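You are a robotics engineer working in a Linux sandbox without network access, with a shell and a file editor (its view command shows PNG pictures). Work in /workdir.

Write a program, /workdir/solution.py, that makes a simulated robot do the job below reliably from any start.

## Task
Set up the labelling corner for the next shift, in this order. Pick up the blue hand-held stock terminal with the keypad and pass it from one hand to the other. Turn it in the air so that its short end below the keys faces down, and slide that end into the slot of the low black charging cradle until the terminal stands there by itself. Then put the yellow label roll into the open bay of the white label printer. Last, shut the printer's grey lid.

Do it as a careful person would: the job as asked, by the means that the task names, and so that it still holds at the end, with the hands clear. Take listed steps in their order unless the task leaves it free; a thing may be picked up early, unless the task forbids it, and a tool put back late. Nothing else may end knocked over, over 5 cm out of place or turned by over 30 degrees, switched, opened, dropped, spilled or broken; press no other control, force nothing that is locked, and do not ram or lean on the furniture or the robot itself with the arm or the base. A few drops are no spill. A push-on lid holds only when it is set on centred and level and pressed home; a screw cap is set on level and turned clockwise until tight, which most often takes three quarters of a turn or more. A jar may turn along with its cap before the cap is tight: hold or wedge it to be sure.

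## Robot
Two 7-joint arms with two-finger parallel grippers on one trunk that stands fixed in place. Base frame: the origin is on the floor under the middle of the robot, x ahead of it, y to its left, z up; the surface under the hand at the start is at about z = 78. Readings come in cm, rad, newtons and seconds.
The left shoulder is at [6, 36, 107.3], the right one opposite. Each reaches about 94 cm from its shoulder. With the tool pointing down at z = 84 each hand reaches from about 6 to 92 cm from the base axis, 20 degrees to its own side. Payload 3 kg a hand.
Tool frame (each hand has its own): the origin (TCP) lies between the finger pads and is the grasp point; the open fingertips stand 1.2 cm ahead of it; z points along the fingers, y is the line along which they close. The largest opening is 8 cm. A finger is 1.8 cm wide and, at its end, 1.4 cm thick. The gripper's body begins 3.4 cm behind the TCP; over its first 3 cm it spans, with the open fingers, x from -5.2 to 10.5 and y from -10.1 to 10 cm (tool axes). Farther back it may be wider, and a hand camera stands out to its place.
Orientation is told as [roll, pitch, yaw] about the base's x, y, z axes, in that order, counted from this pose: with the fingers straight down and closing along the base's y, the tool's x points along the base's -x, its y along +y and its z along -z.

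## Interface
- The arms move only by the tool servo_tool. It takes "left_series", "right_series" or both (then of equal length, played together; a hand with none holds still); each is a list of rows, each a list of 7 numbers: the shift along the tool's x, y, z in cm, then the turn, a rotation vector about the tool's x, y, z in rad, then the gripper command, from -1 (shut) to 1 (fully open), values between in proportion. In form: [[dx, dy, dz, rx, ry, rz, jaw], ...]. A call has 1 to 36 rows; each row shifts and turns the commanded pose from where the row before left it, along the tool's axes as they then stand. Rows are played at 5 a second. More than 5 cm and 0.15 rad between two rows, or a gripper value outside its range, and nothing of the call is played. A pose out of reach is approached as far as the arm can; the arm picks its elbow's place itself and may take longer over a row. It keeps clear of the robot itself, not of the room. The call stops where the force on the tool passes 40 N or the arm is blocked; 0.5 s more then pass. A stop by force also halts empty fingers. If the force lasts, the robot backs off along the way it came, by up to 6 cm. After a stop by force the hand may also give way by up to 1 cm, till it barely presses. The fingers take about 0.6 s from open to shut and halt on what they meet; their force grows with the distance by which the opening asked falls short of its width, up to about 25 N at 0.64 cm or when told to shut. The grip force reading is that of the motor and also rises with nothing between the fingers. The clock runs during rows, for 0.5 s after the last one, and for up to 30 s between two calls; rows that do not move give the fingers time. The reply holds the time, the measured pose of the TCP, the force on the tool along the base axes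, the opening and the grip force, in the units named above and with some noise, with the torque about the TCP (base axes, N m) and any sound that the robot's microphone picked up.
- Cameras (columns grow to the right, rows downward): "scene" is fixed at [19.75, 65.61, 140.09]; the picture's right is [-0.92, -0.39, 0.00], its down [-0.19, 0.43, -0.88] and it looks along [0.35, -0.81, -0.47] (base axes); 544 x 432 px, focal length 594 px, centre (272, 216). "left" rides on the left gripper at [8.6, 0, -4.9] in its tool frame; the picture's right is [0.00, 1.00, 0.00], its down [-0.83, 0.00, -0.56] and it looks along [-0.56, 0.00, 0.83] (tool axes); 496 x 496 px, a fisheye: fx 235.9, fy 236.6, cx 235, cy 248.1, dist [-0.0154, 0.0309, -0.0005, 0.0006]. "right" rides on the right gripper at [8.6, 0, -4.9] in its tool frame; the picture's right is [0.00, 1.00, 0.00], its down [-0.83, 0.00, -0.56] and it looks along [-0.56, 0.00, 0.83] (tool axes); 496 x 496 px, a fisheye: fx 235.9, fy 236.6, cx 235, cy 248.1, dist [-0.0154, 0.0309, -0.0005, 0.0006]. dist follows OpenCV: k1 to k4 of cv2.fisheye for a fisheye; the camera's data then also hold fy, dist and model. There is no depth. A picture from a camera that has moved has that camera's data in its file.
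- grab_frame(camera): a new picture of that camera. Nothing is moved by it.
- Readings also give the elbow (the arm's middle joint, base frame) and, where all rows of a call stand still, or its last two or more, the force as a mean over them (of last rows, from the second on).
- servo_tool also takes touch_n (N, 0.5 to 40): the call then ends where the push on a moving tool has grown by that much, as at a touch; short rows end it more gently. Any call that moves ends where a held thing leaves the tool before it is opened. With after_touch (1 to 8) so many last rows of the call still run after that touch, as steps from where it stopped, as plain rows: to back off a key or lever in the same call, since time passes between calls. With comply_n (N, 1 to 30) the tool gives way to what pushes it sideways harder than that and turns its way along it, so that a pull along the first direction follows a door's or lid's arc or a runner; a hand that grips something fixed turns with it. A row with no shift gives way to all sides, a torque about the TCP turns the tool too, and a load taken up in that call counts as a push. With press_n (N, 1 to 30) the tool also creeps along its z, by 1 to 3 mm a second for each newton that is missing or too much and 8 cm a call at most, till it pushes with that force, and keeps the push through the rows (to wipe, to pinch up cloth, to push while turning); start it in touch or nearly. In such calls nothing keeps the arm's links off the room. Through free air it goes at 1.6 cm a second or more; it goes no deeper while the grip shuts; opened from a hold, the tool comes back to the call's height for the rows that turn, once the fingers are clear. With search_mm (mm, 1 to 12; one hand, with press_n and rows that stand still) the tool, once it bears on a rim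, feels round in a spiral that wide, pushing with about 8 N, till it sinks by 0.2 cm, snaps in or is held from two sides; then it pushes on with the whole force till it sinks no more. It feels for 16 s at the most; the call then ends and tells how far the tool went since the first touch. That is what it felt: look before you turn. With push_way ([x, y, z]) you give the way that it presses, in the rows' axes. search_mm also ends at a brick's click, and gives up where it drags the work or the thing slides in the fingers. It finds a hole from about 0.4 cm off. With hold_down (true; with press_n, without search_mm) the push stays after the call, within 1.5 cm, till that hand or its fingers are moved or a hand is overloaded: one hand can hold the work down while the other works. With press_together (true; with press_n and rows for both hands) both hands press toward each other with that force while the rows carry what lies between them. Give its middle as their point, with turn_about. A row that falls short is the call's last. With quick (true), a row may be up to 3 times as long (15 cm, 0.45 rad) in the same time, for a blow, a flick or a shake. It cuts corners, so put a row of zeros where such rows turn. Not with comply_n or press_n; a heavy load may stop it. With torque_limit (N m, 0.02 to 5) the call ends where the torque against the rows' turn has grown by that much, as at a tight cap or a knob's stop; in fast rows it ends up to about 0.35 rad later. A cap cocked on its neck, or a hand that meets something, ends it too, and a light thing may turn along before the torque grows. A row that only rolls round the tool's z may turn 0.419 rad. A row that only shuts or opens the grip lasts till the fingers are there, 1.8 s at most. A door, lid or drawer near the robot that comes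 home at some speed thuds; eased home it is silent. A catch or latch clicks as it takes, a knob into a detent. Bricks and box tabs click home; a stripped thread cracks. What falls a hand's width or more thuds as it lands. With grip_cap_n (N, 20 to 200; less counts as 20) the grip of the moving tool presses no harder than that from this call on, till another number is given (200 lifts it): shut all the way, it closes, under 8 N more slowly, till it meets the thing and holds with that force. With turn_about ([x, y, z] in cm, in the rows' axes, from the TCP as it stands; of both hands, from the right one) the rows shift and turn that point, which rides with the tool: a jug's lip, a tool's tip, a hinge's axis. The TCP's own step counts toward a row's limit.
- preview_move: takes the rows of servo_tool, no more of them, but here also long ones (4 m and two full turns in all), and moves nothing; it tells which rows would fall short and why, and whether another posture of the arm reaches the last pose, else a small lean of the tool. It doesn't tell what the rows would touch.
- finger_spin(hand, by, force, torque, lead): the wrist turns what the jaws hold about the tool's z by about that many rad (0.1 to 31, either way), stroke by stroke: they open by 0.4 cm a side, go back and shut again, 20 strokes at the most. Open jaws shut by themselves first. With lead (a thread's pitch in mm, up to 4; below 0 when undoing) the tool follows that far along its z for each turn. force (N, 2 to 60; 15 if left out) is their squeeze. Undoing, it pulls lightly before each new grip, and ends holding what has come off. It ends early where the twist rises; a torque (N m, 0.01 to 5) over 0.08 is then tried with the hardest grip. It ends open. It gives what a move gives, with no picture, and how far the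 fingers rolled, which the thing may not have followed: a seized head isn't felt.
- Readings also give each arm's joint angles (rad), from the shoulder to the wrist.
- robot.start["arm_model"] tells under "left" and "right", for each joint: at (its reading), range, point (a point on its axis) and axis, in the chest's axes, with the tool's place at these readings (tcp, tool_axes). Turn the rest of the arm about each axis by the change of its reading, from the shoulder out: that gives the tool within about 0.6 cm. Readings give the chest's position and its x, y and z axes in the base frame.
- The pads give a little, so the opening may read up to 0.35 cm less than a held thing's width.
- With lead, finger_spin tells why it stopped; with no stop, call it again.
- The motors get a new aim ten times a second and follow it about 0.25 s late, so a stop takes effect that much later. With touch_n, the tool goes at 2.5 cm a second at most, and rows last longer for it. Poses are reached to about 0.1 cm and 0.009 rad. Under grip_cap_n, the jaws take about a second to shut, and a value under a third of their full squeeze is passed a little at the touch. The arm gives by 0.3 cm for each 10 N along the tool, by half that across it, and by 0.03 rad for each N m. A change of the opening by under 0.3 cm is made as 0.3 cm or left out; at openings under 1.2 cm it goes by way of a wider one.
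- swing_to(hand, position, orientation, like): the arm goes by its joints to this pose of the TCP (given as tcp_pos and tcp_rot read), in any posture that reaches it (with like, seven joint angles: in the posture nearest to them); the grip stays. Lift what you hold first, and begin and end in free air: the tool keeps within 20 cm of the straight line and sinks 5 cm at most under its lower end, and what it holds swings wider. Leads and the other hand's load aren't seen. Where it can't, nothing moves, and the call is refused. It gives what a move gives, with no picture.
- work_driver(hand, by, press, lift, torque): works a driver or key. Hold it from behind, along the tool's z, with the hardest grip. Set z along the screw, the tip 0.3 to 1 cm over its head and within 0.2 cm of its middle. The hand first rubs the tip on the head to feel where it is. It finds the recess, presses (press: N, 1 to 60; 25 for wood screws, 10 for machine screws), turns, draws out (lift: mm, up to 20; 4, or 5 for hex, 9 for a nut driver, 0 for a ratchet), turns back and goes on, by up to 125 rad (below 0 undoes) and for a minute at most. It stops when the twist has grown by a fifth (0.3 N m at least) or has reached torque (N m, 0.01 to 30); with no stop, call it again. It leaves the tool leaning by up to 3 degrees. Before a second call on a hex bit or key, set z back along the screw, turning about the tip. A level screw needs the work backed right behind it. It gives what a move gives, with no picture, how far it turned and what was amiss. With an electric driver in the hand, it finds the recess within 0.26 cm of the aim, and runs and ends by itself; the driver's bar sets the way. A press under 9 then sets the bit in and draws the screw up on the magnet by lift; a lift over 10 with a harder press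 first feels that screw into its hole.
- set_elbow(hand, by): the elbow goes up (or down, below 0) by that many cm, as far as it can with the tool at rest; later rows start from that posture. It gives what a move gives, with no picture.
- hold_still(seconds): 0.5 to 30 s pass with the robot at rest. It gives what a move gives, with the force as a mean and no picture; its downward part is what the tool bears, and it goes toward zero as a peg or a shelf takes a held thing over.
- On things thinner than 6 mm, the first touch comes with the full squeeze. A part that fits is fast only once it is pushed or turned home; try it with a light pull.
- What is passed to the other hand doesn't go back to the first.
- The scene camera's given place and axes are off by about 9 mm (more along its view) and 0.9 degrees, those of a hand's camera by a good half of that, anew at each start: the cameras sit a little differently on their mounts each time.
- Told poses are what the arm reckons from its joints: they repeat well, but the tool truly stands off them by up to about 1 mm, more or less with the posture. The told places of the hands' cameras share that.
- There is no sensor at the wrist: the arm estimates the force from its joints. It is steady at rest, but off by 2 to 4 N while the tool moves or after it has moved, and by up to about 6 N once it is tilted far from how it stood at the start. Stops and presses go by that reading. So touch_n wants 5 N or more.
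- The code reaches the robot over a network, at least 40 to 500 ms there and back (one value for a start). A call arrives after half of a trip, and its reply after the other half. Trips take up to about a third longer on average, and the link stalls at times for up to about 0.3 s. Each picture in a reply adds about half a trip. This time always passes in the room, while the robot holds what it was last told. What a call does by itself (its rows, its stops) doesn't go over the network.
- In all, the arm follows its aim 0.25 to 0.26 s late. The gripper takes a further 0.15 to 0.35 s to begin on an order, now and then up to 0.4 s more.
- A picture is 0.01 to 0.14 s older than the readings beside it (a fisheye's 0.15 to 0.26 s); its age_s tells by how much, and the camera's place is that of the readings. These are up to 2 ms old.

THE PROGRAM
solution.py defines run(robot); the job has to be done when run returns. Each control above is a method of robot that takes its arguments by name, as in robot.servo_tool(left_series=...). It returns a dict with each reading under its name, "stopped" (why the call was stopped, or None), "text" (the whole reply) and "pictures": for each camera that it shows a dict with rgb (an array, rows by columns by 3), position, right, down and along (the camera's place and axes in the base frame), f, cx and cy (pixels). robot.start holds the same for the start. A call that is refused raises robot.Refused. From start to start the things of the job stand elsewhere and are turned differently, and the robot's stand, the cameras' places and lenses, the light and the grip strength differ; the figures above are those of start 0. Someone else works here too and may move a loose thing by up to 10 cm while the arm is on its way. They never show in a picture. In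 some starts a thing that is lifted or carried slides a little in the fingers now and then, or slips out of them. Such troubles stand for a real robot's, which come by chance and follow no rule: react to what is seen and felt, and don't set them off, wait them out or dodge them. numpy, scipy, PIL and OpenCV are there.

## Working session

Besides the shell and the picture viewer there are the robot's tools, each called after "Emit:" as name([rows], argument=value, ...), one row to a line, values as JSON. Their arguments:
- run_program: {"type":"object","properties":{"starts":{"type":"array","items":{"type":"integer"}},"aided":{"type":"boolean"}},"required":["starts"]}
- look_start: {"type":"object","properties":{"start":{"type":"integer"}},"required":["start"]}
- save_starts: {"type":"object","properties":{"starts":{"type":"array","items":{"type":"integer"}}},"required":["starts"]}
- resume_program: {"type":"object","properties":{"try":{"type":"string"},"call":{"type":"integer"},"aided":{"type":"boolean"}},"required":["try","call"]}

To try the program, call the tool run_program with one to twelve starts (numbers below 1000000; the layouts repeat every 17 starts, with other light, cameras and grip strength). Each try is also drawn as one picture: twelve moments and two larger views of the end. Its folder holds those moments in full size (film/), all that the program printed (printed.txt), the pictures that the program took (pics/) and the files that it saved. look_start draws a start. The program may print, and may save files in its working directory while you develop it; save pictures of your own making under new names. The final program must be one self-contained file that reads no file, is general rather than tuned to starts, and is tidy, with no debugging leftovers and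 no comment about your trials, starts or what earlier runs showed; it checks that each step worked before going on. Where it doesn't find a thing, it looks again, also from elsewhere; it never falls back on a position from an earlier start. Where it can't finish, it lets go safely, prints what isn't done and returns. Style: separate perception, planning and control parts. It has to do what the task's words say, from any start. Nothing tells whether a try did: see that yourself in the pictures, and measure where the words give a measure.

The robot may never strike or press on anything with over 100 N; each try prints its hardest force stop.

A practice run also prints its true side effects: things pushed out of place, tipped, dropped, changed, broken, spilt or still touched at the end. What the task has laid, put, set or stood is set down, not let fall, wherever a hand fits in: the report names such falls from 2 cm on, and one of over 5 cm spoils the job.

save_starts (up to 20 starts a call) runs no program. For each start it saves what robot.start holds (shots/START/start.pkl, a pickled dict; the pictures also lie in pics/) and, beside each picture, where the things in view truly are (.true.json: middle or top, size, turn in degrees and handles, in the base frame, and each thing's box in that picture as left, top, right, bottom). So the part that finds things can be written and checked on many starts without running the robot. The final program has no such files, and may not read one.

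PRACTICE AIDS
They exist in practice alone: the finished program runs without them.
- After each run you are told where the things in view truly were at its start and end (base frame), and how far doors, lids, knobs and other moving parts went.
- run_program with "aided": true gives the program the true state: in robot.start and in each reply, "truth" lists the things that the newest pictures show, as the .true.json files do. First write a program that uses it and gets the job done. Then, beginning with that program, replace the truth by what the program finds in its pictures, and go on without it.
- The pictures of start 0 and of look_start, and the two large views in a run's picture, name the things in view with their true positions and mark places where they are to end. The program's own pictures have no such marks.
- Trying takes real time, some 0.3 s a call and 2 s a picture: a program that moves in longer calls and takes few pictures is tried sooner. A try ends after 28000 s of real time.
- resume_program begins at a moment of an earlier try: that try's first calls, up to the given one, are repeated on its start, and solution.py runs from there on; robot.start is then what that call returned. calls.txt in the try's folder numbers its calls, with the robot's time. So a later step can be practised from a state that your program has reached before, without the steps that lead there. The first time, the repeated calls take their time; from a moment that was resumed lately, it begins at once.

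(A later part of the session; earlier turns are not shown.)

```bash
cd /workdir; cat src/d_find.py src/e_world.py
```

```text
# ======================================================================================
# Perception: finding things on the counter
# ======================================================================================

PALE, BLACK = 0, 3
CELL = 0.5
MAP_X, MAP_Y = np.arange(10.0, 100.0, CELL), np.arange(-55.0, 40.0, CELL)
# The support above which a fit is beyond doubt, and the part of it that makes a fit likely.
SURE = {TERMINAL: 0.78, ROLL: 0.78, PRINTER: 0.72, CRADLE: 0.6}
LIKELY = 0.85
# How far from its last place a thing is sought that someone may have moved.
FARTHEST_MOVE = 13.0

# A patch of colour that a thing shows from above: its height, its spots (x, y), the paint, and
# whether the spots have that paint or lack it.
Swatch = namedtuple("Swatch", "height spots paint present")
# One way to rest on the counter: the thing's pose at yaw 0, the yaws that differ, and its look.
Rest = namedtuple("Rest", "pose yaws swatches")


def block(x0, x1, y0, y1):
    return np.stack(np.meshgrid(np.arange(x0, x1 + 0.01, CELL), np.arange(y0, y1 + 0.01, CELL)), -1).reshape(-1, 2)


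def frame(x, y):
    spots = block(-x, x, -y, y)
    return spots[(np.abs(spots) > [x - 0.3, y - 0.3]).any(1)]


def disc(inner, outer, centres=((0.0, 0.0),)):
    spots = block(-8, 8, -8, 8)
    radius = np.linalg.norm(spots, axis=1)
    return np.concatenate([spots[(radius >= inner) & (radius <= outer)] + centre for centre in centres])


ALL_YAWS = np.radians(np.arange(0.0, 360.0, 7.5))
PRINTER_KEYS = ((-9.5, -4.0), (-9.5, 4.0))
ON_EDGE = [Swatch(7.0, block(-7, 7, -0.5, 0.5), BLUE, True), Swatch(3.5, block(-7, 7, -0.5, 0.5), BLUE, True),
           Swatch(7.0, frame(9.5, 2.5), BLUE, False)]
ON_END = [Swatch(15.5, block(-0.5, 0.5, -3, 3), BLUE, True), Swatch(15.5, frame(3.0, 5.5), BLUE, False),
          Swatch(7.0, block(-1, 1, -3, 3), PALE, False), Swatch(1.2, block(-1, 1, -3, 3), PALE, False)]
RESTS = {
    TERMINAL: [
        Rest(Pose(1.2 * Z), ALL_YAWS, [Swatch(2.4, block(-7, 1.5, -3, 3), BLUE, True),
                                       Swatch(2.4, block(3, 6, -2, 2), BLUE, False),
                                       Swatch(2.4, block(3, 7, -3, 3), PALE, False),
                                       Swatch(1.2, frame(10, 5.5), BLUE, False)]),
        Rest(Pose(1.2 * Z, turn(np.pi * X)), ALL_YAWS, [Swatch(2.4, block(-7, 7, -3, 3), BLUE, True),
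                                                        Swatch(2.4, block(3, 6, -2, 2), BLUE, True),
                                                        Swatch(2.4, block(-6, -3, -2, 2), BLUE, True),
                                                        Swatch(1.2, frame(10, 5.5), BLUE, False)]),
        Rest(Pose(3.5 * Z, turn(np.pi / 2 * X)), ALL_YAWS, ON_EDGE),
        Rest(Pose(3.5 * Z, turn(-np.pi / 2 * X)), ALL_YAWS, ON_EDGE),
        Rest(Pose(7.75 * Z, turn(-np.pi / 2 * Y)), ALL_YAWS[:24], ON_END)],
    ROLL: [
        Rest(Pose(3.1 * Z), [0.0], [Swatch(0.7, disc(0, 2.8), YELLOW, True), Swatch(6.2, disc(1.7, 2.7), PALE, True),
                                    Swatch(6.2, disc(0, 0.8), PALE, False)]),
        Rest(Pose(3.1 * Z, turn(np.pi / 2 * Y)), ALL_YAWS[:24], [Swatch(5.7, block(-2.5, 2.5, -2, 2), YELLOW, True),
                                                                 Swatch(3.1, disc(5.5, 6), YELLOW, False)])],
    CRADLE: [
        Rest(Pose(), ALL_YAWS, [Swatch(1.8, frame(4.5, 4.5), BLACK, True),
                                Swatch(7.7, block(2, 2.5, -4.5, 4.5), PALE, False),
                                Swatch(1.8, block(-6.5, -5.5, -5, 5), BLACK, False),
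                                Swatch(1.8, block(-5, -1, -7, -6), BLACK, False),
                                Swatch(1.8, block(-5, -1, 6, 7), BLACK, False)])],
    PRINTER: [
        Rest(Pose(), ALL_YAWS, [Swatch(9.0, disc(0, 0.5, PRINTER_KEYS), PALE, False),
                                Swatch(9.0, disc(1.4, 1.8, PRINTER_KEYS), PALE, True),
                                Swatch(9.0, block(-10.5, -8.5, -2, 2), PALE, True),
                                Swatch(3.5, block(-16, -13, -3.5, 3.5), PALE, False),
                                Swatch(3.5, np.r_[block(-16, -13, -6, -5), block(-16, -13, 5, 6)], PALE, True),
                                Swatch(9.0, np.r_[block(-4, 4, -5.5, -5.5), block(-4, 4, 5.5, 5.5)], PALE, True)])]}


def plane(height):
    return np.stack(np.broadcast_arrays(MAP_X[:, None], MAP_Y[None, :], COUNTER_Z + height), -1)


def paint_map(views, height):
    """The paints of a level plane as the views see it; near views count most."""
    points = plane(height)
    total, weights = 0.0, 1e-9
    for view in views:
        paints, shown = view.at(points, view.paints)
        weight = (shown / np.linalg.norm(points - view.pose.p, axis=-1) ** 2)[..., None]
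        total, weights = total + weight * paints, weights + weight
    return (total / weights).astype(np.float32)


def likely_poses(rest, maps, level, region):
    """The poses at which the paint maps look most like this rest, each with its score."""
    scores = np.repeat(region[None], len(rest.yaws), 0).astype(np.float32)
    for score, yaw in zip(scores, rest.yaws):
        for swatch in rest.swatches:
            cells = np.round(swatch.spots @ turn(yaw * Z)[:2, :2].T / CELL).astype(int)
            middle = np.abs(cells).max()
            kernel = np.zeros((2 * middle + 1,) * 2, np.float32)
            np.add.at(kernel, tuple((cells + middle).T), 1 / len(cells))
            share = cv2.filter2D(maps[swatch.height][..., swatch.paint], -1, kernel, borderType=cv2.BORDER_CONSTANT)
            score *= ramp(share if swatch.present else 1 - share, 0.2, 0.95)
    peaks = np.argwhere((scores == ndimage.maximum_filter(scores, 7, mode="wrap")) & (scores > 0.02))
    peaks = peaks[np.argsort(-scores[tuple(peaks.T)])[:6]]
    return [(scores[k, i, j], Pose([MAP_X[i], MAP_Y[j], COUNTER_Z + level], turn(rest.yaws[k] * Z)) @ rest.pose)
            for k, i, j in peaks]


def flattened(shape, pose):
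    """The nearest pose in which a loose thing lies flat on the counter."""
    if shape is ROLL and abs(pose.R[2, 2]) < 0.7:
        up, height = unit(Z - pose.R[2, 2] * pose.R[:, 2]), ROLL_RADIUS
    else:
        axis = np.abs(pose.R[2]).argmax()
        up, height = pose.R[:, axis] * np.sign(pose.R[2, axis]), TERMINAL_HALF[axis] if shape is TERMINAL else ROLL_HALF
    return Pose(pose.p, tipping(up, Z) @ pose.R).at_height(COUNTER_Z + height)


def reconsidered(guess):
    """Checks whether a loose thing lies flat or propped up, and which way round the terminal's keys have it."""
    if guess.shape not in (TERMINAL, ROLL):
        return guess
    fitted, guess = guess, guess.rival(flattened(guess.shape, guess.pose), ON_COUNTER).fitted((0.8, 0.5, 0.3, 0.3))
    if guess.support() < 0.85:
        propped = guess.rival(fitted.pose, PROPPED).fitted()
        trace("propped?", guess.support(), propped.support(), propped.pose)
        if propped.support() > guess.support() + 0.12:
            guess = propped
    if guess.shape is TERMINAL:
        rival = max((guess.rival(guess.pose.flipped(axis), ON_COUNTER).fitted((0.5, 0.3)) for axis in (X, Y, Z)),
                    key=Guess.evidence)
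        trace("flip?", guess.evidence(), rival.evidence(), rival.pose)
        if rival.evidence() > guess.evidence() + 12:
            guess = rival
    return guess


def search(shape, views, hiders, region, level=0.0, flat_only=False):
    """The best guess of where in the region the thing rests, `level` above the counter, or None."""
    heights = {swatch.height for rest in RESTS[shape] for swatch in rest.swatches}
    maps = {height: paint_map(views, level + height) for height in heights}
    seeds = [seed for rest in RESTS[shape] for seed in likely_poses(rest, maps, level, region)]
    best, best_merit = None, 0.0
    for score, pose in sorted(seeds, key=lambda seed: -seed[0]):
        if score ** 0.25 < best_merit:
            break
        guess = Guess(shape, pose, views, Z, ON_COUNTER, hiders).fitted()
        if not flat_only:
            guess = reconsidered(guess)
        share = guess.support()
        trace("seed", shape.name, score, share, guess.pose)
        if share > LIKELY * SURE[shape] and share * score ** 0.25 > best_merit:
            best, best_merit = guess, share * score ** 0.25
    return best


def brass_at_foot(terminal, view):
    """How plainly the view shows the contacts, which cover one half of the end below the keys."""
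    across, heights = np.array([-2.4, -1.9, -1.3, -0.8, 0.9, 1.4, 1.9, 2.4]), np.linspace(-1.2, 1.2, 13)
    spots = np.stack(np.broadcast_arrays(-TERMINAL_HALF[0], across[None, :], heights[:, None]), -1)
    values, shown = view.at(terminal @ spots)
    blueness = values[..., BLUE] / (values[..., GREY] + 0.1)
    contrast = (blueness[:, 4:].min(1) - blueness[:, :4].mean(1)) * shown.all(1)
    trace("brass", contrast.max())
    return contrast.max()


def pose_in_hand(shape, views, expected, hiders):
    """Where a held thing is in the frame of the first view's tool.

    It may have slid between the pads, and one that they only just hold may also hang askew.
    """
    tool, hiders = views[0].tool, hiders + views[0].blinds
    best, best_merit = expected, 0.65 * SURE[shape]
    for angle, z, x in product((0.0, -0.2, 0.2, -0.45, 0.45, -0.8, 0.8), (0, 1.5, 3, -1.5), (0, 1.5, -1.5, 3, -3)):
        start = tool.nudged([x, 0, z, 0, angle, 0]) @ expected
        guess = Guess(shape, start, views, tool.R[:, 1], IN_FINGERS, hiders).fitted((1.0, 0.6, 0.4, 0.3, 0.2))
        found, support = tool.inverse() @ guess.pose, guess.support()
        spin = rotvec_of(found.R @ expected.R.T)[1]
        flush = Pose([found.p[0], expected.p[1], found.p[2]], turn(spin * Y) @ expected.R)
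        if len(views) == 1 or support < 0.9 or found.near(flush, 0.2, 0.02):
            found = flush
        merit = support - (0.0 if found.near(expected, 0.7, 0.1) else 0.12)
        if merit > best_merit:
            best, best_merit = found, merit
        if merit > SURE[shape]:
            break
    trace("in hand", shape.name, len(views), best_merit, expected.twist_to(best))
    return best


# ======================================================================================
# Perception: what is known of the counter
# ======================================================================================

ROOM_ORIGIN = np.array([10.0, -55.0, COUNTER_Z])
ROOM_CELLS = (86, 95, 34)
TALLEST_CLUTTER = 22


class World:
    """The poses of the job's things that stand free, and the room that other things leave."""

    def __init__(self):
        self.poses, self.last_places = {}, {}
        self.lid_angle = LID_OPEN
        self.room = np.full(ROOM_CELLS, 99.0)

    def lose(self, shape):
        """The thing no longer stands where it did."""
        self.last_places[shape] = self.poses.pop(shape).p

    def bodies(self, without=()):
        """The solids of every known thing, by thing."""
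        poses = dict(self.poses)
        if PRINTER in poses:
            poses[LID] = lid_pose(poses[PRINTER], self.lid_angle)
        return [placed(shape, pose) for shape, pose in poses.items() if shape not in without]

    def solids(self, without=()):
        return [solid for body in self.bodies(without) for solid in body]

    def guess(self, shape, pose, views, hiders=()):
        return Guess(shape, pose, views, Z, ON_COUNTER, self.solids([shape]) + list(hiders))

    def in_sight(self, shape, view):
        edges = visible_edges(shape, self.poses[shape], view, self.solids([shape]))
        return len(edges.index) > FEWEST_EDGES

    def region(self, guess=None):
        """The cells of the map that are free of clutter, and not too far from an earlier guess."""
        cells = plane(1.0)
        near = np.linalg.norm((cells - guess.pose.p)[..., :2], axis=-1) < FARTHEST_MOVE if guess else True
        return near & (self.room_at(cells) > -2.0)

    def refit(self, shape, views, hiders=()):
        return reconsidered(self.guess(shape, self.poses[shape], views, hiders).fitted())

    def accept(self, guess, least):
        """Takes the guess for true if it has at least this part of the support that is beyond doubt."""
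        support = guess.support()
        trace("accept?", guess.shape.name, len(guess.views), support, guess.pose)
        if support > least * SURE[guess.shape]:
            self.poses[guess.shape] = guess.pose
        return support > least * SURE[guess.shape]

    def find(self, shape, views):
        """Looks for a known thing at and near its last place, and for any other everywhere."""
        stayed = self.refit(shape, views) if shape in self.poses else None
        if stayed and self.accept(stayed, 1.0):
            return True
        for level in (0.0, TRAY_TOP, BAY_RIM) if shape in (TERMINAL, ROLL) else (0.0,):
            guess = search(shape, views, self.solids([shape]), self.region(stayed), level)
            if guess and (level == 0.0 or self.over_printer(guess.pose.p)):
                if not stayed or guess.support() > stayed.support() + 0.12:
                    return self.accept(guess, LIKELY)
        return bool(stayed) and self.accept(stayed, LIKELY)

    def review(self, shape, view):
        """Takes note if a thing that shows in passing has been moved."""
        before = self.poses.get(shape)
        if before and self.in_sight(shape, view) and self.find(shape, [view]):
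            if np.linalg.norm(self.poses[shape].p - before.p) < 2.5:
                self.poses[shape] = before

    def over_printer(self, point):
        if PRINTER not in self.poses:
            return False
        x, y, _ = self.poses[PRINTER].inverse() @ point
        return -17 < x < 6 and abs(y) < 6.5

    def calibrate(self, views):
        """Fits the cameras' mounts and the known things together."""
        if self.poses:
            guesses = [self.guess(shape, pose, views) for shape, pose in self.poses.items()]
            fit(guesses, (0.8, 0.5, 0.3, 0.3, 0.2), list(dict.fromkeys(view.mount for view in views)))
            self.poses = {guess.shape: guess.pose for guess in guesses}
            trace("calibrated", *[(guess.shape.name, guess.support(), guess.pose) for guess in guesses])

    def take_stock(self, views):
        """Calibrates on the things that show plainly, then looks for all of them; gives those not found."""
        for shape in THINGS:
            guess = search(shape, views, self.solids([shape]), self.region(), flat_only=True)
            if guess:
                self.poses[shape] = guess.pose
        self.calibrate(views)
        missing = [shape for shape in THINGS if not self.find(shape, views)]
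        self.poses = {shape: pose for shape, pose in self.poses.items() if shape not in missing}
        self.calibrate(views)
        return missing

    def map_clutter(self, views):
        """Whatever keeps the bare counter out of sight, and isn't known, counts as an obstacle."""
        cells = ROOM_ORIGIN + np.moveaxis(np.indices(ROOM_CELLS[:2] + (TALLEST_CLUTTER,)), 0, -1)
        free, looked_at = np.zeros(cells.shape[:3], bool), np.zeros(cells.shape[:2], bool)
        for view in views:
            bare, shown = (part.reshape(free.shape) for part in view.at(cells.reshape(len(cells), -1, 3), view.bare))
            free |= shown & (bare > 0.5)
            sight = cells[:, :, 0].reshape(-1, 3) - view.pose.p
            behind_known = ray_hits(self.solids(), view.pose.p, sight, 0.0, 1.0, 1.5).reshape(looked_at.shape)
            looked_at |= shown[..., 0] & ~behind_known
        past_front_edge = np.cumsum(free[..., 0], axis=0) > 0
        heights = np.cumprod(~free, axis=2).sum(2) * ndimage.binary_opening(
            looked_at & past_front_edge & ~free[..., 0], np.ones((2, 2)))
        taken = np.arange(ROOM_CELLS[2]) < heights[..., None]
        if taken.any():
            self.room = ndimage.distance_transform_edt(~taken) - ndimage.distance_transform_edt(taken) - 0.5
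        trace("clutter", heights)

    def room_at(self, points):
        return ndimage.map_coordinates(self.room, np.moveaxis(points - ROOM_ORIGIN, -1, 0), order=1, mode="nearest")

    def gaps(self, points, without=()):
        """How near the points come to the clutter and to each known thing."""
        gaps = [self.room_at(points).min()]
        for body in self.bodies(without):
            beyond = np.array([np.abs(solid.pose.inverse() @ points) - solid.half for solid in body])
            gaps.append((np.linalg.norm(beyond.clip(0), axis=-1) + beyond.max(-1).clip(None, 0)).min())
        return np.array(gaps)

    def has_room(self, points, without=()):
        """Whether the points touch neither the counter nor a known thing."""
        return points[:, 2].min() > COUNTER_Z + 0.05 and (self.gaps(points, without)[1:] > 0.1).all()

    def plainness_of_foot(self, terminal, eye):
        """How squarely the terminal's foot would face a camera at `eye`; -1 where it is hidden."""
        sight = terminal @ (-TERMINAL_HALF[0] * X) - eye
        hidden = ray_hits(self.solids([TERMINAL]), eye, sight[None], 0.0, 1.0, 0.3)[0]
        return -1.0 if hidden else unit(sight) @ terminal.R[:, 0]

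    def settle_ends(self, view):
        """The view shows one end of the terminal: it is the foot if it has the contacts, else the other is."""
        pose = self.poses[TERMINAL]
        near = pose if (pose.p - view.pose.p) @ pose.R[:, 0] > 0 else pose.flipped(Z)
        contrast, best = max(((brass_at_foot(way, view), way) for way in (near, near.flipped(X))),
                             key=lambda pair: pair[0])
        self.poses[TERMINAL] = best if contrast > 0.3 else near.flipped(Z)

    def terminal_is_docked(self, views):
        cradle = self.poses[CRADLE]
        for seat in SEATS:
            guess = Guess(TERMINAL, cradle @ seat, views, Z, SEATED, self.solids([TERMINAL])).fitted()
            trace("docked?", guess.support(), (cradle @ seat).twist_to(guess.pose))
            if guess.support() > 0.8 * SURE[TERMINAL] and guess.pose.near(cradle @ seat, 1.0, 0.15):
                self.poses[TERMINAL] = guess.pose
                return True
        return False

    def roll_is_in_bay(self, views):
        printer = self.poses[PRINTER]
        starts = [Pose([x, y, BAY_FLOOR], turn(yaw * Z)) @ rest.pose for rest in RESTS[ROLL]
                  for yaw in rest.yaws[::4] for x, y in ((0, 0), (1, 1), (1, -1), (-1, 1), (-1, -1))]
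        for start in starts:
            guess = self.guess(ROLL, printer @ start, views).fitted()
            inside = np.abs(printer.inverse() @ guess.pose.p)[:2].max() < 2.2
            trace("in bay?", guess.support(), printer.inverse() @ guess.pose)
            if inside and guess.support() > 0.8 * SURE[ROLL]:
                self.poses[ROLL] = guess.pose
                return True
        return False

    def lid_looks_shut(self, views):
        printer = self.poses[PRINTER]
        shut, raised = (Guess(LID, lid_pose(printer, angle), views, Z, SEATED, placed(PRINTER, printer))
                        .fitted((0.4, 0.3)).support() for angle in (0.0, LID_OPEN))
        trace("lid", shut, raised)
        return shut > raised
```

```bash
cd /workdir; cat src/f_plan.py src/g_hand.py
```

```text
# ======================================================================================
# Planning
# ======================================================================================

MARGIN = 2.5
# The tool's turn about the vertical, from the arm's heading, in the middle of the wrist's range.
WRIST_MIDDLE = {"left": -np.pi / 4, "right": np.pi / 4}


def station(position, yaw=0.0, pitch=0.0, roll=0.0):
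    return Pose(position, tool_axes(*np.radians([yaw, pitch, roll])))


# Poses high over the counter from which a hand's camera overlooks it, and where a hand waits.
LOOKOUTS = {
    "left": [station((52, 24, 108), -15, -8), station((62, 22, 104), -70, 5), station((58, 9, 104), 0, 10, -20),
             station((42, 12, 106), 0, 20), station((48, 0, 106), -30, 10)],
    "right": [station((44, -20, 108), 0, 22), station((57, -24, 106), 0, -3), station((52, -14, 104), 60, 15),
              station((57, -2, 104), -25, 5), station((38, 2, 104), 20, 15), station((38, -32, 106), 0, 10)]}
FIRST_LOOKS = {"left": 3, "right": 4}
PARKING = {"left": station((44, 36, 112), -20), "right": station((42, -28, 112), 20)}

# A way to take a thing: the tool's pose in the thing's frame, the thing's width between the
# fingers, and how much less it is liked than the best one.
Grip = namedtuple("Grip", "tool width dislike")
Docking = namedtuple("Docking", "far low before over seated")


def cheapest_first(options):
    """From pairs of a cost and an option, the options in the order of their costs."""
    return [option for _, option in sorted(options, key=lambda pair: pair[0])]


def box_points(low, high, gap=1.7):
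    ticks = [np.linspace(a, b, int(np.ceil(abs(b - a) / gap)) + 1) for a, b in zip(low, high)]
    return np.stack(np.meshgrid(*ticks), -1).reshape(-1, 3)


def hand_points(opening, load=None, held=None):
    """Points all over a hand and what it holds, in the tool's frame."""
    parts = [box_points((-3.2, -10.2, -9.0), (3.2, 10.2, -3.4)), box_points((-5.2, -2.5, -9.0), (10.5, 2.5, -3.4)),
             box_points((-6.0, -6.0, -24.0), (6.0, 6.0, -12.0), 3.0)]
    for side in (-1, 1):
        parts += [box_points((-0.9, side * opening / 2, -1.0), (0.9, side * (opening / 2 + 1.4), FINGERTIP)),
                  box_points((-1.0, side * opening / 2, -3.4), (1.0, side * (opening / 2 + 2.6), -2.0))]
    if load:
        parts.append(held @ body_points(load))
    return np.concatenate(parts)


def body_points(shape):
    half = TERMINAL_HALF if shape is TERMINAL else np.array([2.7, 2.7, ROLL_HALF])
    return box_points(-half, half)


def between(start, end, step, swing):
    """Poses from start (left out) to end, at most `step` cm and `swing` rad apart."""
    rotvec = rotvec_of(end.R @ start.R.T)
    count = max(1, int(np.ceil(max(np.linalg.norm(end.p - start.p) / step, np.linalg.norm(rotvec) / swing))))
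    return [Pose(start.p + part * (end.p - start.p), turn(part * rotvec) @ start.R)
            for part in np.arange(1, count + 1) / count]


def crowding(world, poses, points, without=()):
    """0 where the points keep their margin from everything at all these poses, else more."""
    cloud = np.concatenate([pose @ points for pose in poses])
    into_counter = max(0.0, COUNTER_Z + 0.15 - cloud[:, 2].min())
    return (np.clip(MARGIN - world.gaps(cloud, without), 0.0, None) ** 2).sum() + 100 * into_counter


def arm_span(side, pose):
    """How far the wrist is from the shoulder with the tool at this pose."""
    way = pose @ [0.0, 0.0, -WRIST_BEHIND] - SHOULDERS[side]
    along = way @ pose.R[:, 2]
    return np.hypot(along, np.linalg.norm(way - along * pose.R[:, 2]) - WRIST_BESIDE)


def within_reach(side, pose):
    """The pose, shifted level if it would leave the arm all but stretched or folded."""
    span = arm_span(side, pose)
    lack = np.clip(span, ARM_FOLDED + 3.0, ARM_STRETCHED - 1.0) - span
    return pose.shifted(1.15 * lack * unit((pose.p - SHOULDERS[side]) * [1, 1, 0]))


def easiest_yaw(side, pose):
    return heading(pose.p - SHOULDERS[side]) + WRIST_MIDDLE[side]


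def wrist_yaw(side, pose):
    """The tool's turn about the vertical, counted so that it doesn't jump within the wrist's range."""
    _, _, sine, cosine = Rotation.from_matrix(pose.R @ TOOL_DOWN).as_quat()
    return wrapped(2 * np.arctan2(sine, cosine), easiest_yaw(side, pose) - np.pi)


def arm_strain(side, pose):
    """0 where the arm is at ease; from 1 on it would be stretched, folded or wrung too far."""
    span, twist = arm_span(side, pose), abs(wrist_yaw(side, pose) - easiest_yaw(side, pose))
    return max(0.0, 1 - (ARM_STRETCHED - span) / 1.5, 1 - (span - ARM_FOLDED) / 4.0, (twist - 1.9) / 0.7)


def turning_stops(side, start, end):
    """The stops on the way to `end` that keep a wide turn within the wrist's range."""
    swing = wrist_yaw(side, end) - wrist_yaw(side, start)
    count = int(np.ceil(abs(swing) / 1.9))
    parts = np.arange(1, count) / count
    return [Pose(start.p + part * (end.p - start.p), turn(part * swing * Z) @ start.R) for part in parts] + [end]


def clear_way(world, side, start, end, points):
    """Stops that lead from start to end, rising as little as keeps the hand off everything."""
    ways = []
    for rise in (0.0, 2.0, 4.0, 7.0, 10.0, 14.0, 19.0, 25.0):
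        height = min(start.p[2], end.p[2]) + rise
        first, last = (within_reach(side, pose.at_height(height)) if height > pose.p[2] else pose
                       for pose in (start, end))
        stops = [first] + turning_stops(side, first, last)
        crossing = [pose for a, b in zip(stops, stops[1:]) for pose in between(a, b, 2.5, 0.2)]
        cost = crowding(world, crossing, points)
        ways.append((cost + 0.08 * rise, stops + [end]))
        if cost == 0:
            break
    return cheapest_first(ways)[0]


def lookouts_over(point):
    x, y = np.clip(point[:2], (36, -30), (66, 22))
    return [station((x - 2, y - 4, COUNTER_Z + 25), 10, 6), station((x + 2, y + 4, COUNTER_Z + 25), -10, 6)]


def lookout_at_end(world, side, camera):
    """Puts a hand's camera a little way out from that end of the terminal which shows best."""
    found = []
    for way in (world.poses[TERMINAL], world.poses[TERMINAL].flipped(Z)):
        x, y, _ = way @ [-TERMINAL_HALF[0] - 12.0, 0.0, 0.0]
        lookout = within_reach(side, station((max(x + 7.5, 28.0), y, COUNTER_Z + 23), 0, 10))
        found.append((-world.plainness_of_foot(way, (lookout @ camera).p), lookout))
    return cheapest_first(found)[0]


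def backed_off(tool, distance):
    """The tool's pose raised as steeply as it can be without sweeping the fingers sideways."""
    closing = tool.R[:, 1]
    return tool.shifted(distance * unit(Z - closing[2] * closing))


def terminal_grips(places, leans, camera_sides=(-X,)):
    """Grips from every side of the terminal, in its frame; those on its faces keep off the keys."""
    grips = []
    for up, camera_side, rise in product((Z, -Z, Y, -Y), camera_sides, (0.0, 0.2, 0.5)):
        width, top = (2 * TERMINAL_HALF[1], 0.5) if up[2] else (2 * TERMINAL_HALF[2], 1.8)
        axes = np.column_stack([camera_side, np.cross(camera_side, up), -up])
        for (i, along), (j, lean) in product(enumerate(places), enumerate(leans)):
            if up[2] or not KEYPAD[0] < along < KEYPAD[1]:
                tool = Pose(along * X + (top + rise) * up, axes @ turn(np.radians(lean) * Y))
                grips.append(Grip(tool, width, 0.3 * (i + j) + 2 * rise))
    return grips


def leaves_screen_end_free(tool):
    """Whether a hand at this pose in the terminal's frame leaves room for the other one."""
    points = tool @ hand_points(FULL_OPENING)
    return points[np.linalg.norm(points[:, 1:], axis=1) < 13.0, 0].max() < 5.6


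# The first hand leaves the screen end free, the second one takes that end and so leaves the foot free.
PASSING_GRIPS = [grip for grip in terminal_grips((-1.2, -2.5, -4.0, -5.8), (0, -8, 12, 20))
                 if leaves_screen_end_free(grip.tool)]
TAKING_GRIPS = [Grip(Pose((TERMINAL_HALF[0] - 2.6) * X, np.column_stack([side * Y, -side * Z, -X])),
                     2 * TERMINAL_HALF[2], 1.0 - side) for side in (1, -1)]
DOCKING_GRIPS = terminal_grips((4.6, 5.5), (38, 30, 20, 55, 70)) + TAKING_GRIPS
ANY_GRIPS = terminal_grips((0.0, 2.5, -2.5, 4.6, -4.6, 6.0, -6.0), (0, 20, 38, -12), (-X, X))


def roll_grips(pose, liked_yaw):
    """Shallow grips, because the fingers reach only a little way into the bay.

    Close to the shoulder the hand has to lean outwards.
    """
    core = pose.R[:, 2] * np.sign(pose.R[2, 2] or 1.0)
    if core[2] > 0.7:
        up, ways = core, [(yaw, 0.6, 0.8 * abs(wrapped(yaw - liked_yaw))) for yaw in ALL_YAWS]
    else:
        up, ways = unit(Z - core[2] * core), [(heading(core) + quarters * np.pi / 2, depth, dislike) for
                                              quarters, depth, dislike in ((1, 0.9, 0), (3, 0.9, 0), (0, 2.3, 3), (2, 2.3, 3))]
    return [Grip(pose.inverse() @ Pose(pose.p + (ROLL_HALF - depth) * up, tipping(Z, up) @ tool_axes(yaw, lean)),
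                 2 * ROLL_RADIUS, dislike + 10 * lean) for yaw, depth, dislike in ways for lean in (0.0, 0.17, 0.26, 0.35)]


def ranked_grips(world, side, shape, grips):
    """The grips that the hand has room and reach for, the roomiest and best liked first."""
    points = hand_points(FULL_OPENING)
    found = []
    for grip in grips:
        tool = world.poses[shape] @ grip.tool
        if tool.R[2, 2] > -0.3 or abs(tool.R[2, 1]) > 0.75:
            continue
        descent = [backed_off(tool, distance) for distance in (0, 3, 6, 10)]
        strain = max(arm_strain(side, pose) for pose in descent)
        if strain < 1 and world.has_room(np.concatenate([pose @ points for pose in descent])):
            found.append((grip.dislike + 3 * strain + crowding(world, descent, points, [shape]), grip))
    return cheapest_first(found)


def meetings(world, held):
    """Where to pass the terminal, low over bare counter: its pose and the left hand's grip, the best first."""
    if not leaves_screen_end_free(held.inverse()):
        return []
    giver_points, taker_points = hand_points(FULL_OPENING, TERMINAL, held), hand_points(FULL_OPENING)
    found = []
    for x, y, height, quarters, grip in product((42, 38, 46, 34), (0, 4, -4, 8, -8), (11, 16), range(4), TAKING_GRIPS):
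        axes = turn(np.radians(25) * X) @ turn(np.pi / 2 * Z) @ turn(quarters * np.pi / 2 * X)
        terminal = Pose((x, y, COUNTER_Z + height), axes)
        giver, taker = terminal @ held.inverse(), terminal @ grip.tool
        strain = max(arm_strain("right", giver), arm_strain("left", taker))
        if giver.R[2, 2] > -0.3 or strain >= 1:
            continue
        cost = (crowding(world, [giver], giver_points) + crowding(world, [taker, taker.nudged([0, 0, -7, 0, 0, 0])], taker_points)
                + 0.3 * crowding(world, [Pose((x, y, COUNTER_Z + 2), turn(np.pi / 2 * Z))], body_points(TERMINAL)))
        found.append((cost + grip.dislike + 3 * strain + 0.04 * np.hypot(x - 42, y) + 0.2 * height, (terminal, grip)))
    return cheapest_first(found)


def docking_stops(world, seat, held):
    """The tool's poses on the upright terminal's way into the slot; it stays low as long as it can."""
    cradle = world.poses[CRADLE]
    seated, ahead = cradle @ seat @ held.inverse(), cradle.R[:, 0]
    over = seated.shifted((SLOT_MOUTH - SLOT_FLOOR + 1.0) * Z)
    return Docking(far=seated.shifted(1.8 * Z - 22 * ahead), low=seated.shifted(1.8 * Z - 9.5 * ahead),
                   before=over.shifted(1.2 * Z - 4.5 * ahead), over=over, seated=seated)


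def room_to_dock(world, seat, held):
    """Whether the hand stays above the terminal, and off everything else, as it lets go."""
    seated = docking_stops(world, seat, held).seated
    at_ease = seated.R[2, 2] < -0.2 and arm_strain("left", seated) < 1
    return at_ease and world.has_room(seated @ hand_points(FULL_OPENING), [TERMINAL])


def watching_pose(world):
    """Where the right hand's camera sees the cradle, and the face of a terminal in it or over it."""
    return world.poses[CRADLE] @ station((-19, -12, 26), 32, -28)


def loading_stops(world, held, short_by):
    """Tool poses: low before the printer, higher there, over the bay, and with the roll on the bay's floor."""
    printer = world.poses[PRINTER]
    axes = printer.R @ TOOL_DOWN
    core = np.abs(held.R[:, 2]).clip(0, 1)
    length, _, height = ROLL_HALF * core + ROLL_RADIUS * np.sqrt(1 - core ** 2)
    middle = -min(short_by, BAY_HALF - length - 0.35)
    down = Pose(printer @ [middle, 0.0, BAY_FLOOR + height] - axes @ held.p, axes)
    over = down.shifted((BAY_RIM - BAY_FLOOR + 1.8) * Z)
    ahead = printer.R[:, 0]
    return [down.shifted(-23 * ahead + 2.5 * Z), over.shifted(-17 * ahead), over, down]


def lid_contact(printer, angle, radius, off, across, axes):
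    """The tool's pose with its fingertips `off` above the lid's outer face."""
    return Pose(lid_pose(printer, angle) @ [-radius, across, off] - FINGERTIP * axes[:, 2], axes)


def lid_strokes(printer, side):
    """Ways to hook shut fingers behind the open lid and draw it down, the plainest first."""
    own_side = 1 if side == "left" else -1
    for pitch, yaw, across in ((-25, 0, 0), (-30, 15, 2), (-38, 20, 3), (-45, 25, 3)):
        def stop(angle, off):
            part = min(1.0, angle / np.radians(70))
            axes = printer.R @ tool_axes(*np.radians([-own_side * yaw * part, pitch * part]))
            return lid_contact(printer, angle, 10.2, off, own_side * across * part, axes)
        behind = stop(LID_OPEN, 2.8)
        yield [behind.shifted(4.5 * Z), behind] + [stop(np.radians(a), 1.5) for a in (90, 70, 50, 30, 10)]


def laying_places(world, side, shape, held):
    """Tool poses that lay a held thing on bare counter, the roomiest and handiest first."""
    flat = flattened(shape, Pose(R=TOOL_DOWN @ held.R))
    points = hand_points(FULL_OPENING, shape, held)
    surroundings = box_points((-10.0, -10.0, COUNTER_Z + 3.0), (10.0, 10.0, COUNTER_Z + 3.0))
    found = []
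    for x, y, yaw in product((42, 37, 47), (4, 0, -4, 8, -8), ALL_YAWS[::4]):
        lying = Pose((x, y, 0.0), turn(yaw * Z)) @ flat
        tool, next_grip = lying @ held.inverse(), Pose(lying.p, tool_axes(lying.yaw))
        cost = crowding(world, [tool.shifted(0.5 * Z)], points) + 0.5 * crowding(world, [Pose((x, y, 0))], surroundings)
        found.append((cost + 8 * arm_strain(side, tool) + 5 * arm_strain(side, next_grip)
                      + 0.2 * abs(wrist_yaw(side, next_grip)) + 0.04 * np.hypot(x - 42, y), tool))
    return cheapest_first(found)


# ======================================================================================
# Control: one hand
# ======================================================================================

# The longest shift and turn of a row.
BRISK, STEADY, SLOW, GENTLE, CREEP = (3.5, 0.13), (2.2, 0.1), (0.8, 0.06), (0.5, 0.04), (0.25, 0.03)
MOST_ROWS = 36
LIGHT_TOUCH = 8.0


class Setback(Exception):
    """Something went wrong that another attempt may mend."""


class Slip(Setback):
    """A thing has left the fingers."""


class Hand:
    """Moves one arm, takes its pictures and keeps track of what it holds."""

    def __init__(self, robot, side, last_places):
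        self.robot, self.side, self.reply, self.last_places = robot, side, robot.start, last_places
        self.mount = Mount(robot.start["pictures"][side], self.pose)
        self.asked_opening = FULL_OPENING
        self.partner = self.load = self.held = self.load_width = None
        self.heard_click = False
        self.easy_posture = list(robot.start[f"{side}_joint angles"])

    @property
    def pose(self):
        roll, pitch, yaw = self.reply[f"{self.side}_tcp_rot"]
        return Pose(self.reply[f"{self.side}_tcp_pos"], tool_axes(yaw, pitch, roll))

    @property
    def opening(self):
        return self.reply[f"{self.side}_grip_width"]

    @property
    def points(self):
        return hand_points(self.opening, self.load, self.held)

    @property
    def tangled(self):
        return np.abs(np.subtract(self.reply[f"{self.side}_joint angles"], self.easy_posture)).max() > 1.2

    @property
    def sees_load_edge_on(self):
        return self.load is TERMINAL and abs(self.held.R[1, 2]) > 0.7

    def _rows(self, poses):
        jaw = 2 * self.asked_opening / FULL_OPENING - 1
        return [[*map(float, a.twist_to(b)), float(jaw)] for a, b in zip([self.pose] + poses, poses)]

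    def _note(self, reply):
        """Takes in a reply, which tells of both hands."""
        self.reply = self.partner.reply = reply
        self.heard_click |= "click" in str(reply.get("heard"))
        for hand in (self, self.partner):
            if hand.load:
                self.last_places[hand.load] = hand.pose.p
                if hand.opening < hand.load_width - 0.8:
                    lost, hand.load = hand.load, None
                    raise Slip(f"the {lost.name} slipped out of the {hand.side} hand")

    def _play(self, poses, **options):
        """Plays one call and tells whether it ran to its end."""
        try:
            reply = self.robot.servo_tool(**{f"{self.side}_series": self._rows(poses)}, **options)
        except self.robot.Refused as refusal:
            raise Setback(f"a move of the {self.side} hand was refused ({refusal})") from None
        trace("play", self.side, len(poses), poses[-1], options, reply)
        self._note(reply)
        return not reply["stopped"]

    def can_reach(self, *stops):
        poses = [pose for a, b in zip([self.pose, *stops], stops) for pose in between(a, b, 25.0, 1.0)]
        try:
            reply = self.robot.preview_move(**{f"{self.side}_series": self._rows(poses)})
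        except self.robot.Refused:
            return False
        trace("preview", self.side, stops[-1], reply["text"])
        return "fall short" not in reply["text"]

    def feel(self, *stops, pace=SLOW, touch=LIGHT_TOUCH):
        """Moves through the stops until something is touched, and tells whether it was."""
        poses = [pose for a, b in zip([self.pose, *stops], stops) if not a.near(b, 0.03, 0.003)
                 for pose in between(a, b, *pace)]
        options = {"touch_n": touch} if touch else {}
        for first in range(0, len(poses), MOST_ROWS):
            if not self.pose.near(poses[first], pace[0] + 1.2, pace[1] + 0.018):
                poses.insert(first, between(self.pose, poses[first], *pace)[0])
            if not self._play(poses[first:first + MOST_ROWS], **options):
                return True
            if not self.pose.near(poses[first:first + MOST_ROWS][-1], 2.0, 0.15):
                raise Setback(f"the {self.side} hand fell short of where it should go")
        return False

    def go(self, *stops, pace=None):
        """Moves through free air to the last stop."""
        pace = pace or (STEADY if self.load else BRISK)
        stopped = self.feel(*stops, pace=pace, touch=None)
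        if not stopped and self.pose.near(stops[-1], 2.0, 0.15) and not self.pose.near(stops[-1], 0.2, 0.015):
            stopped = self.feel(stops[-1], pace=pace, touch=None)
        if stopped or not self.pose.near(stops[-1], 1.0, 0.06):
            raise Setback(f"the {self.side} hand didn't get where it should")

    def unwind(self, goal):
        """Swings the arm to the goal by its joints, into a posture like the one that it began with."""
        orientation = Rotation.from_matrix(goal.R @ TOOL_DOWN).as_euler("xyz")
        with suppress(self.robot.Refused):
            self._note(self.robot.swing_to(hand=self.side, position=goal.p.tolist(),
                                           orientation=orientation.tolist(), like=self.easy_posture))
            trace("swing", self.side, self.pose, np.array(self.reply[f"{self.side}_joint angles"]))

    def rise(self, by, pace=None):
        self.go(self.pose.shifted(by * Z), pace=pace)

    def press(self, force, rows=6, **options):
        self._play([self.pose] * rows, press_n=force, **options)

    def set_opening(self, opening):
        """Opens or shuts the fingers; a stop halts them, so the order may have to be given again."""
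        self.load, self.asked_opening = None, opening
        for _ in range(3):
            if abs(self.opening - opening) < 0.1 or self._play([self.pose] * 4):
                return

    def take(self, shape, held, width):
        """Shuts the fingers, the last bit from close by, and tells whether they hold something of that width."""
        self.set_opening(width + 0.4)
        self.set_opening(0.0)
        if abs(self.opening - width) > 0.45 or self.reply[f"{self.side}_grasp_force"] < 8.0:
            return False
        self.load, self.held, self.load_width = shape, held, self.opening
        return True

    def look(self, pause=0.5):
        self._note(self.robot.hold_still(seconds=pause))
        picture = self.robot.grab_frame(camera=self.side)["pictures"][self.side]
        return View(picture, self.mount, self.pose, self.opening)
```

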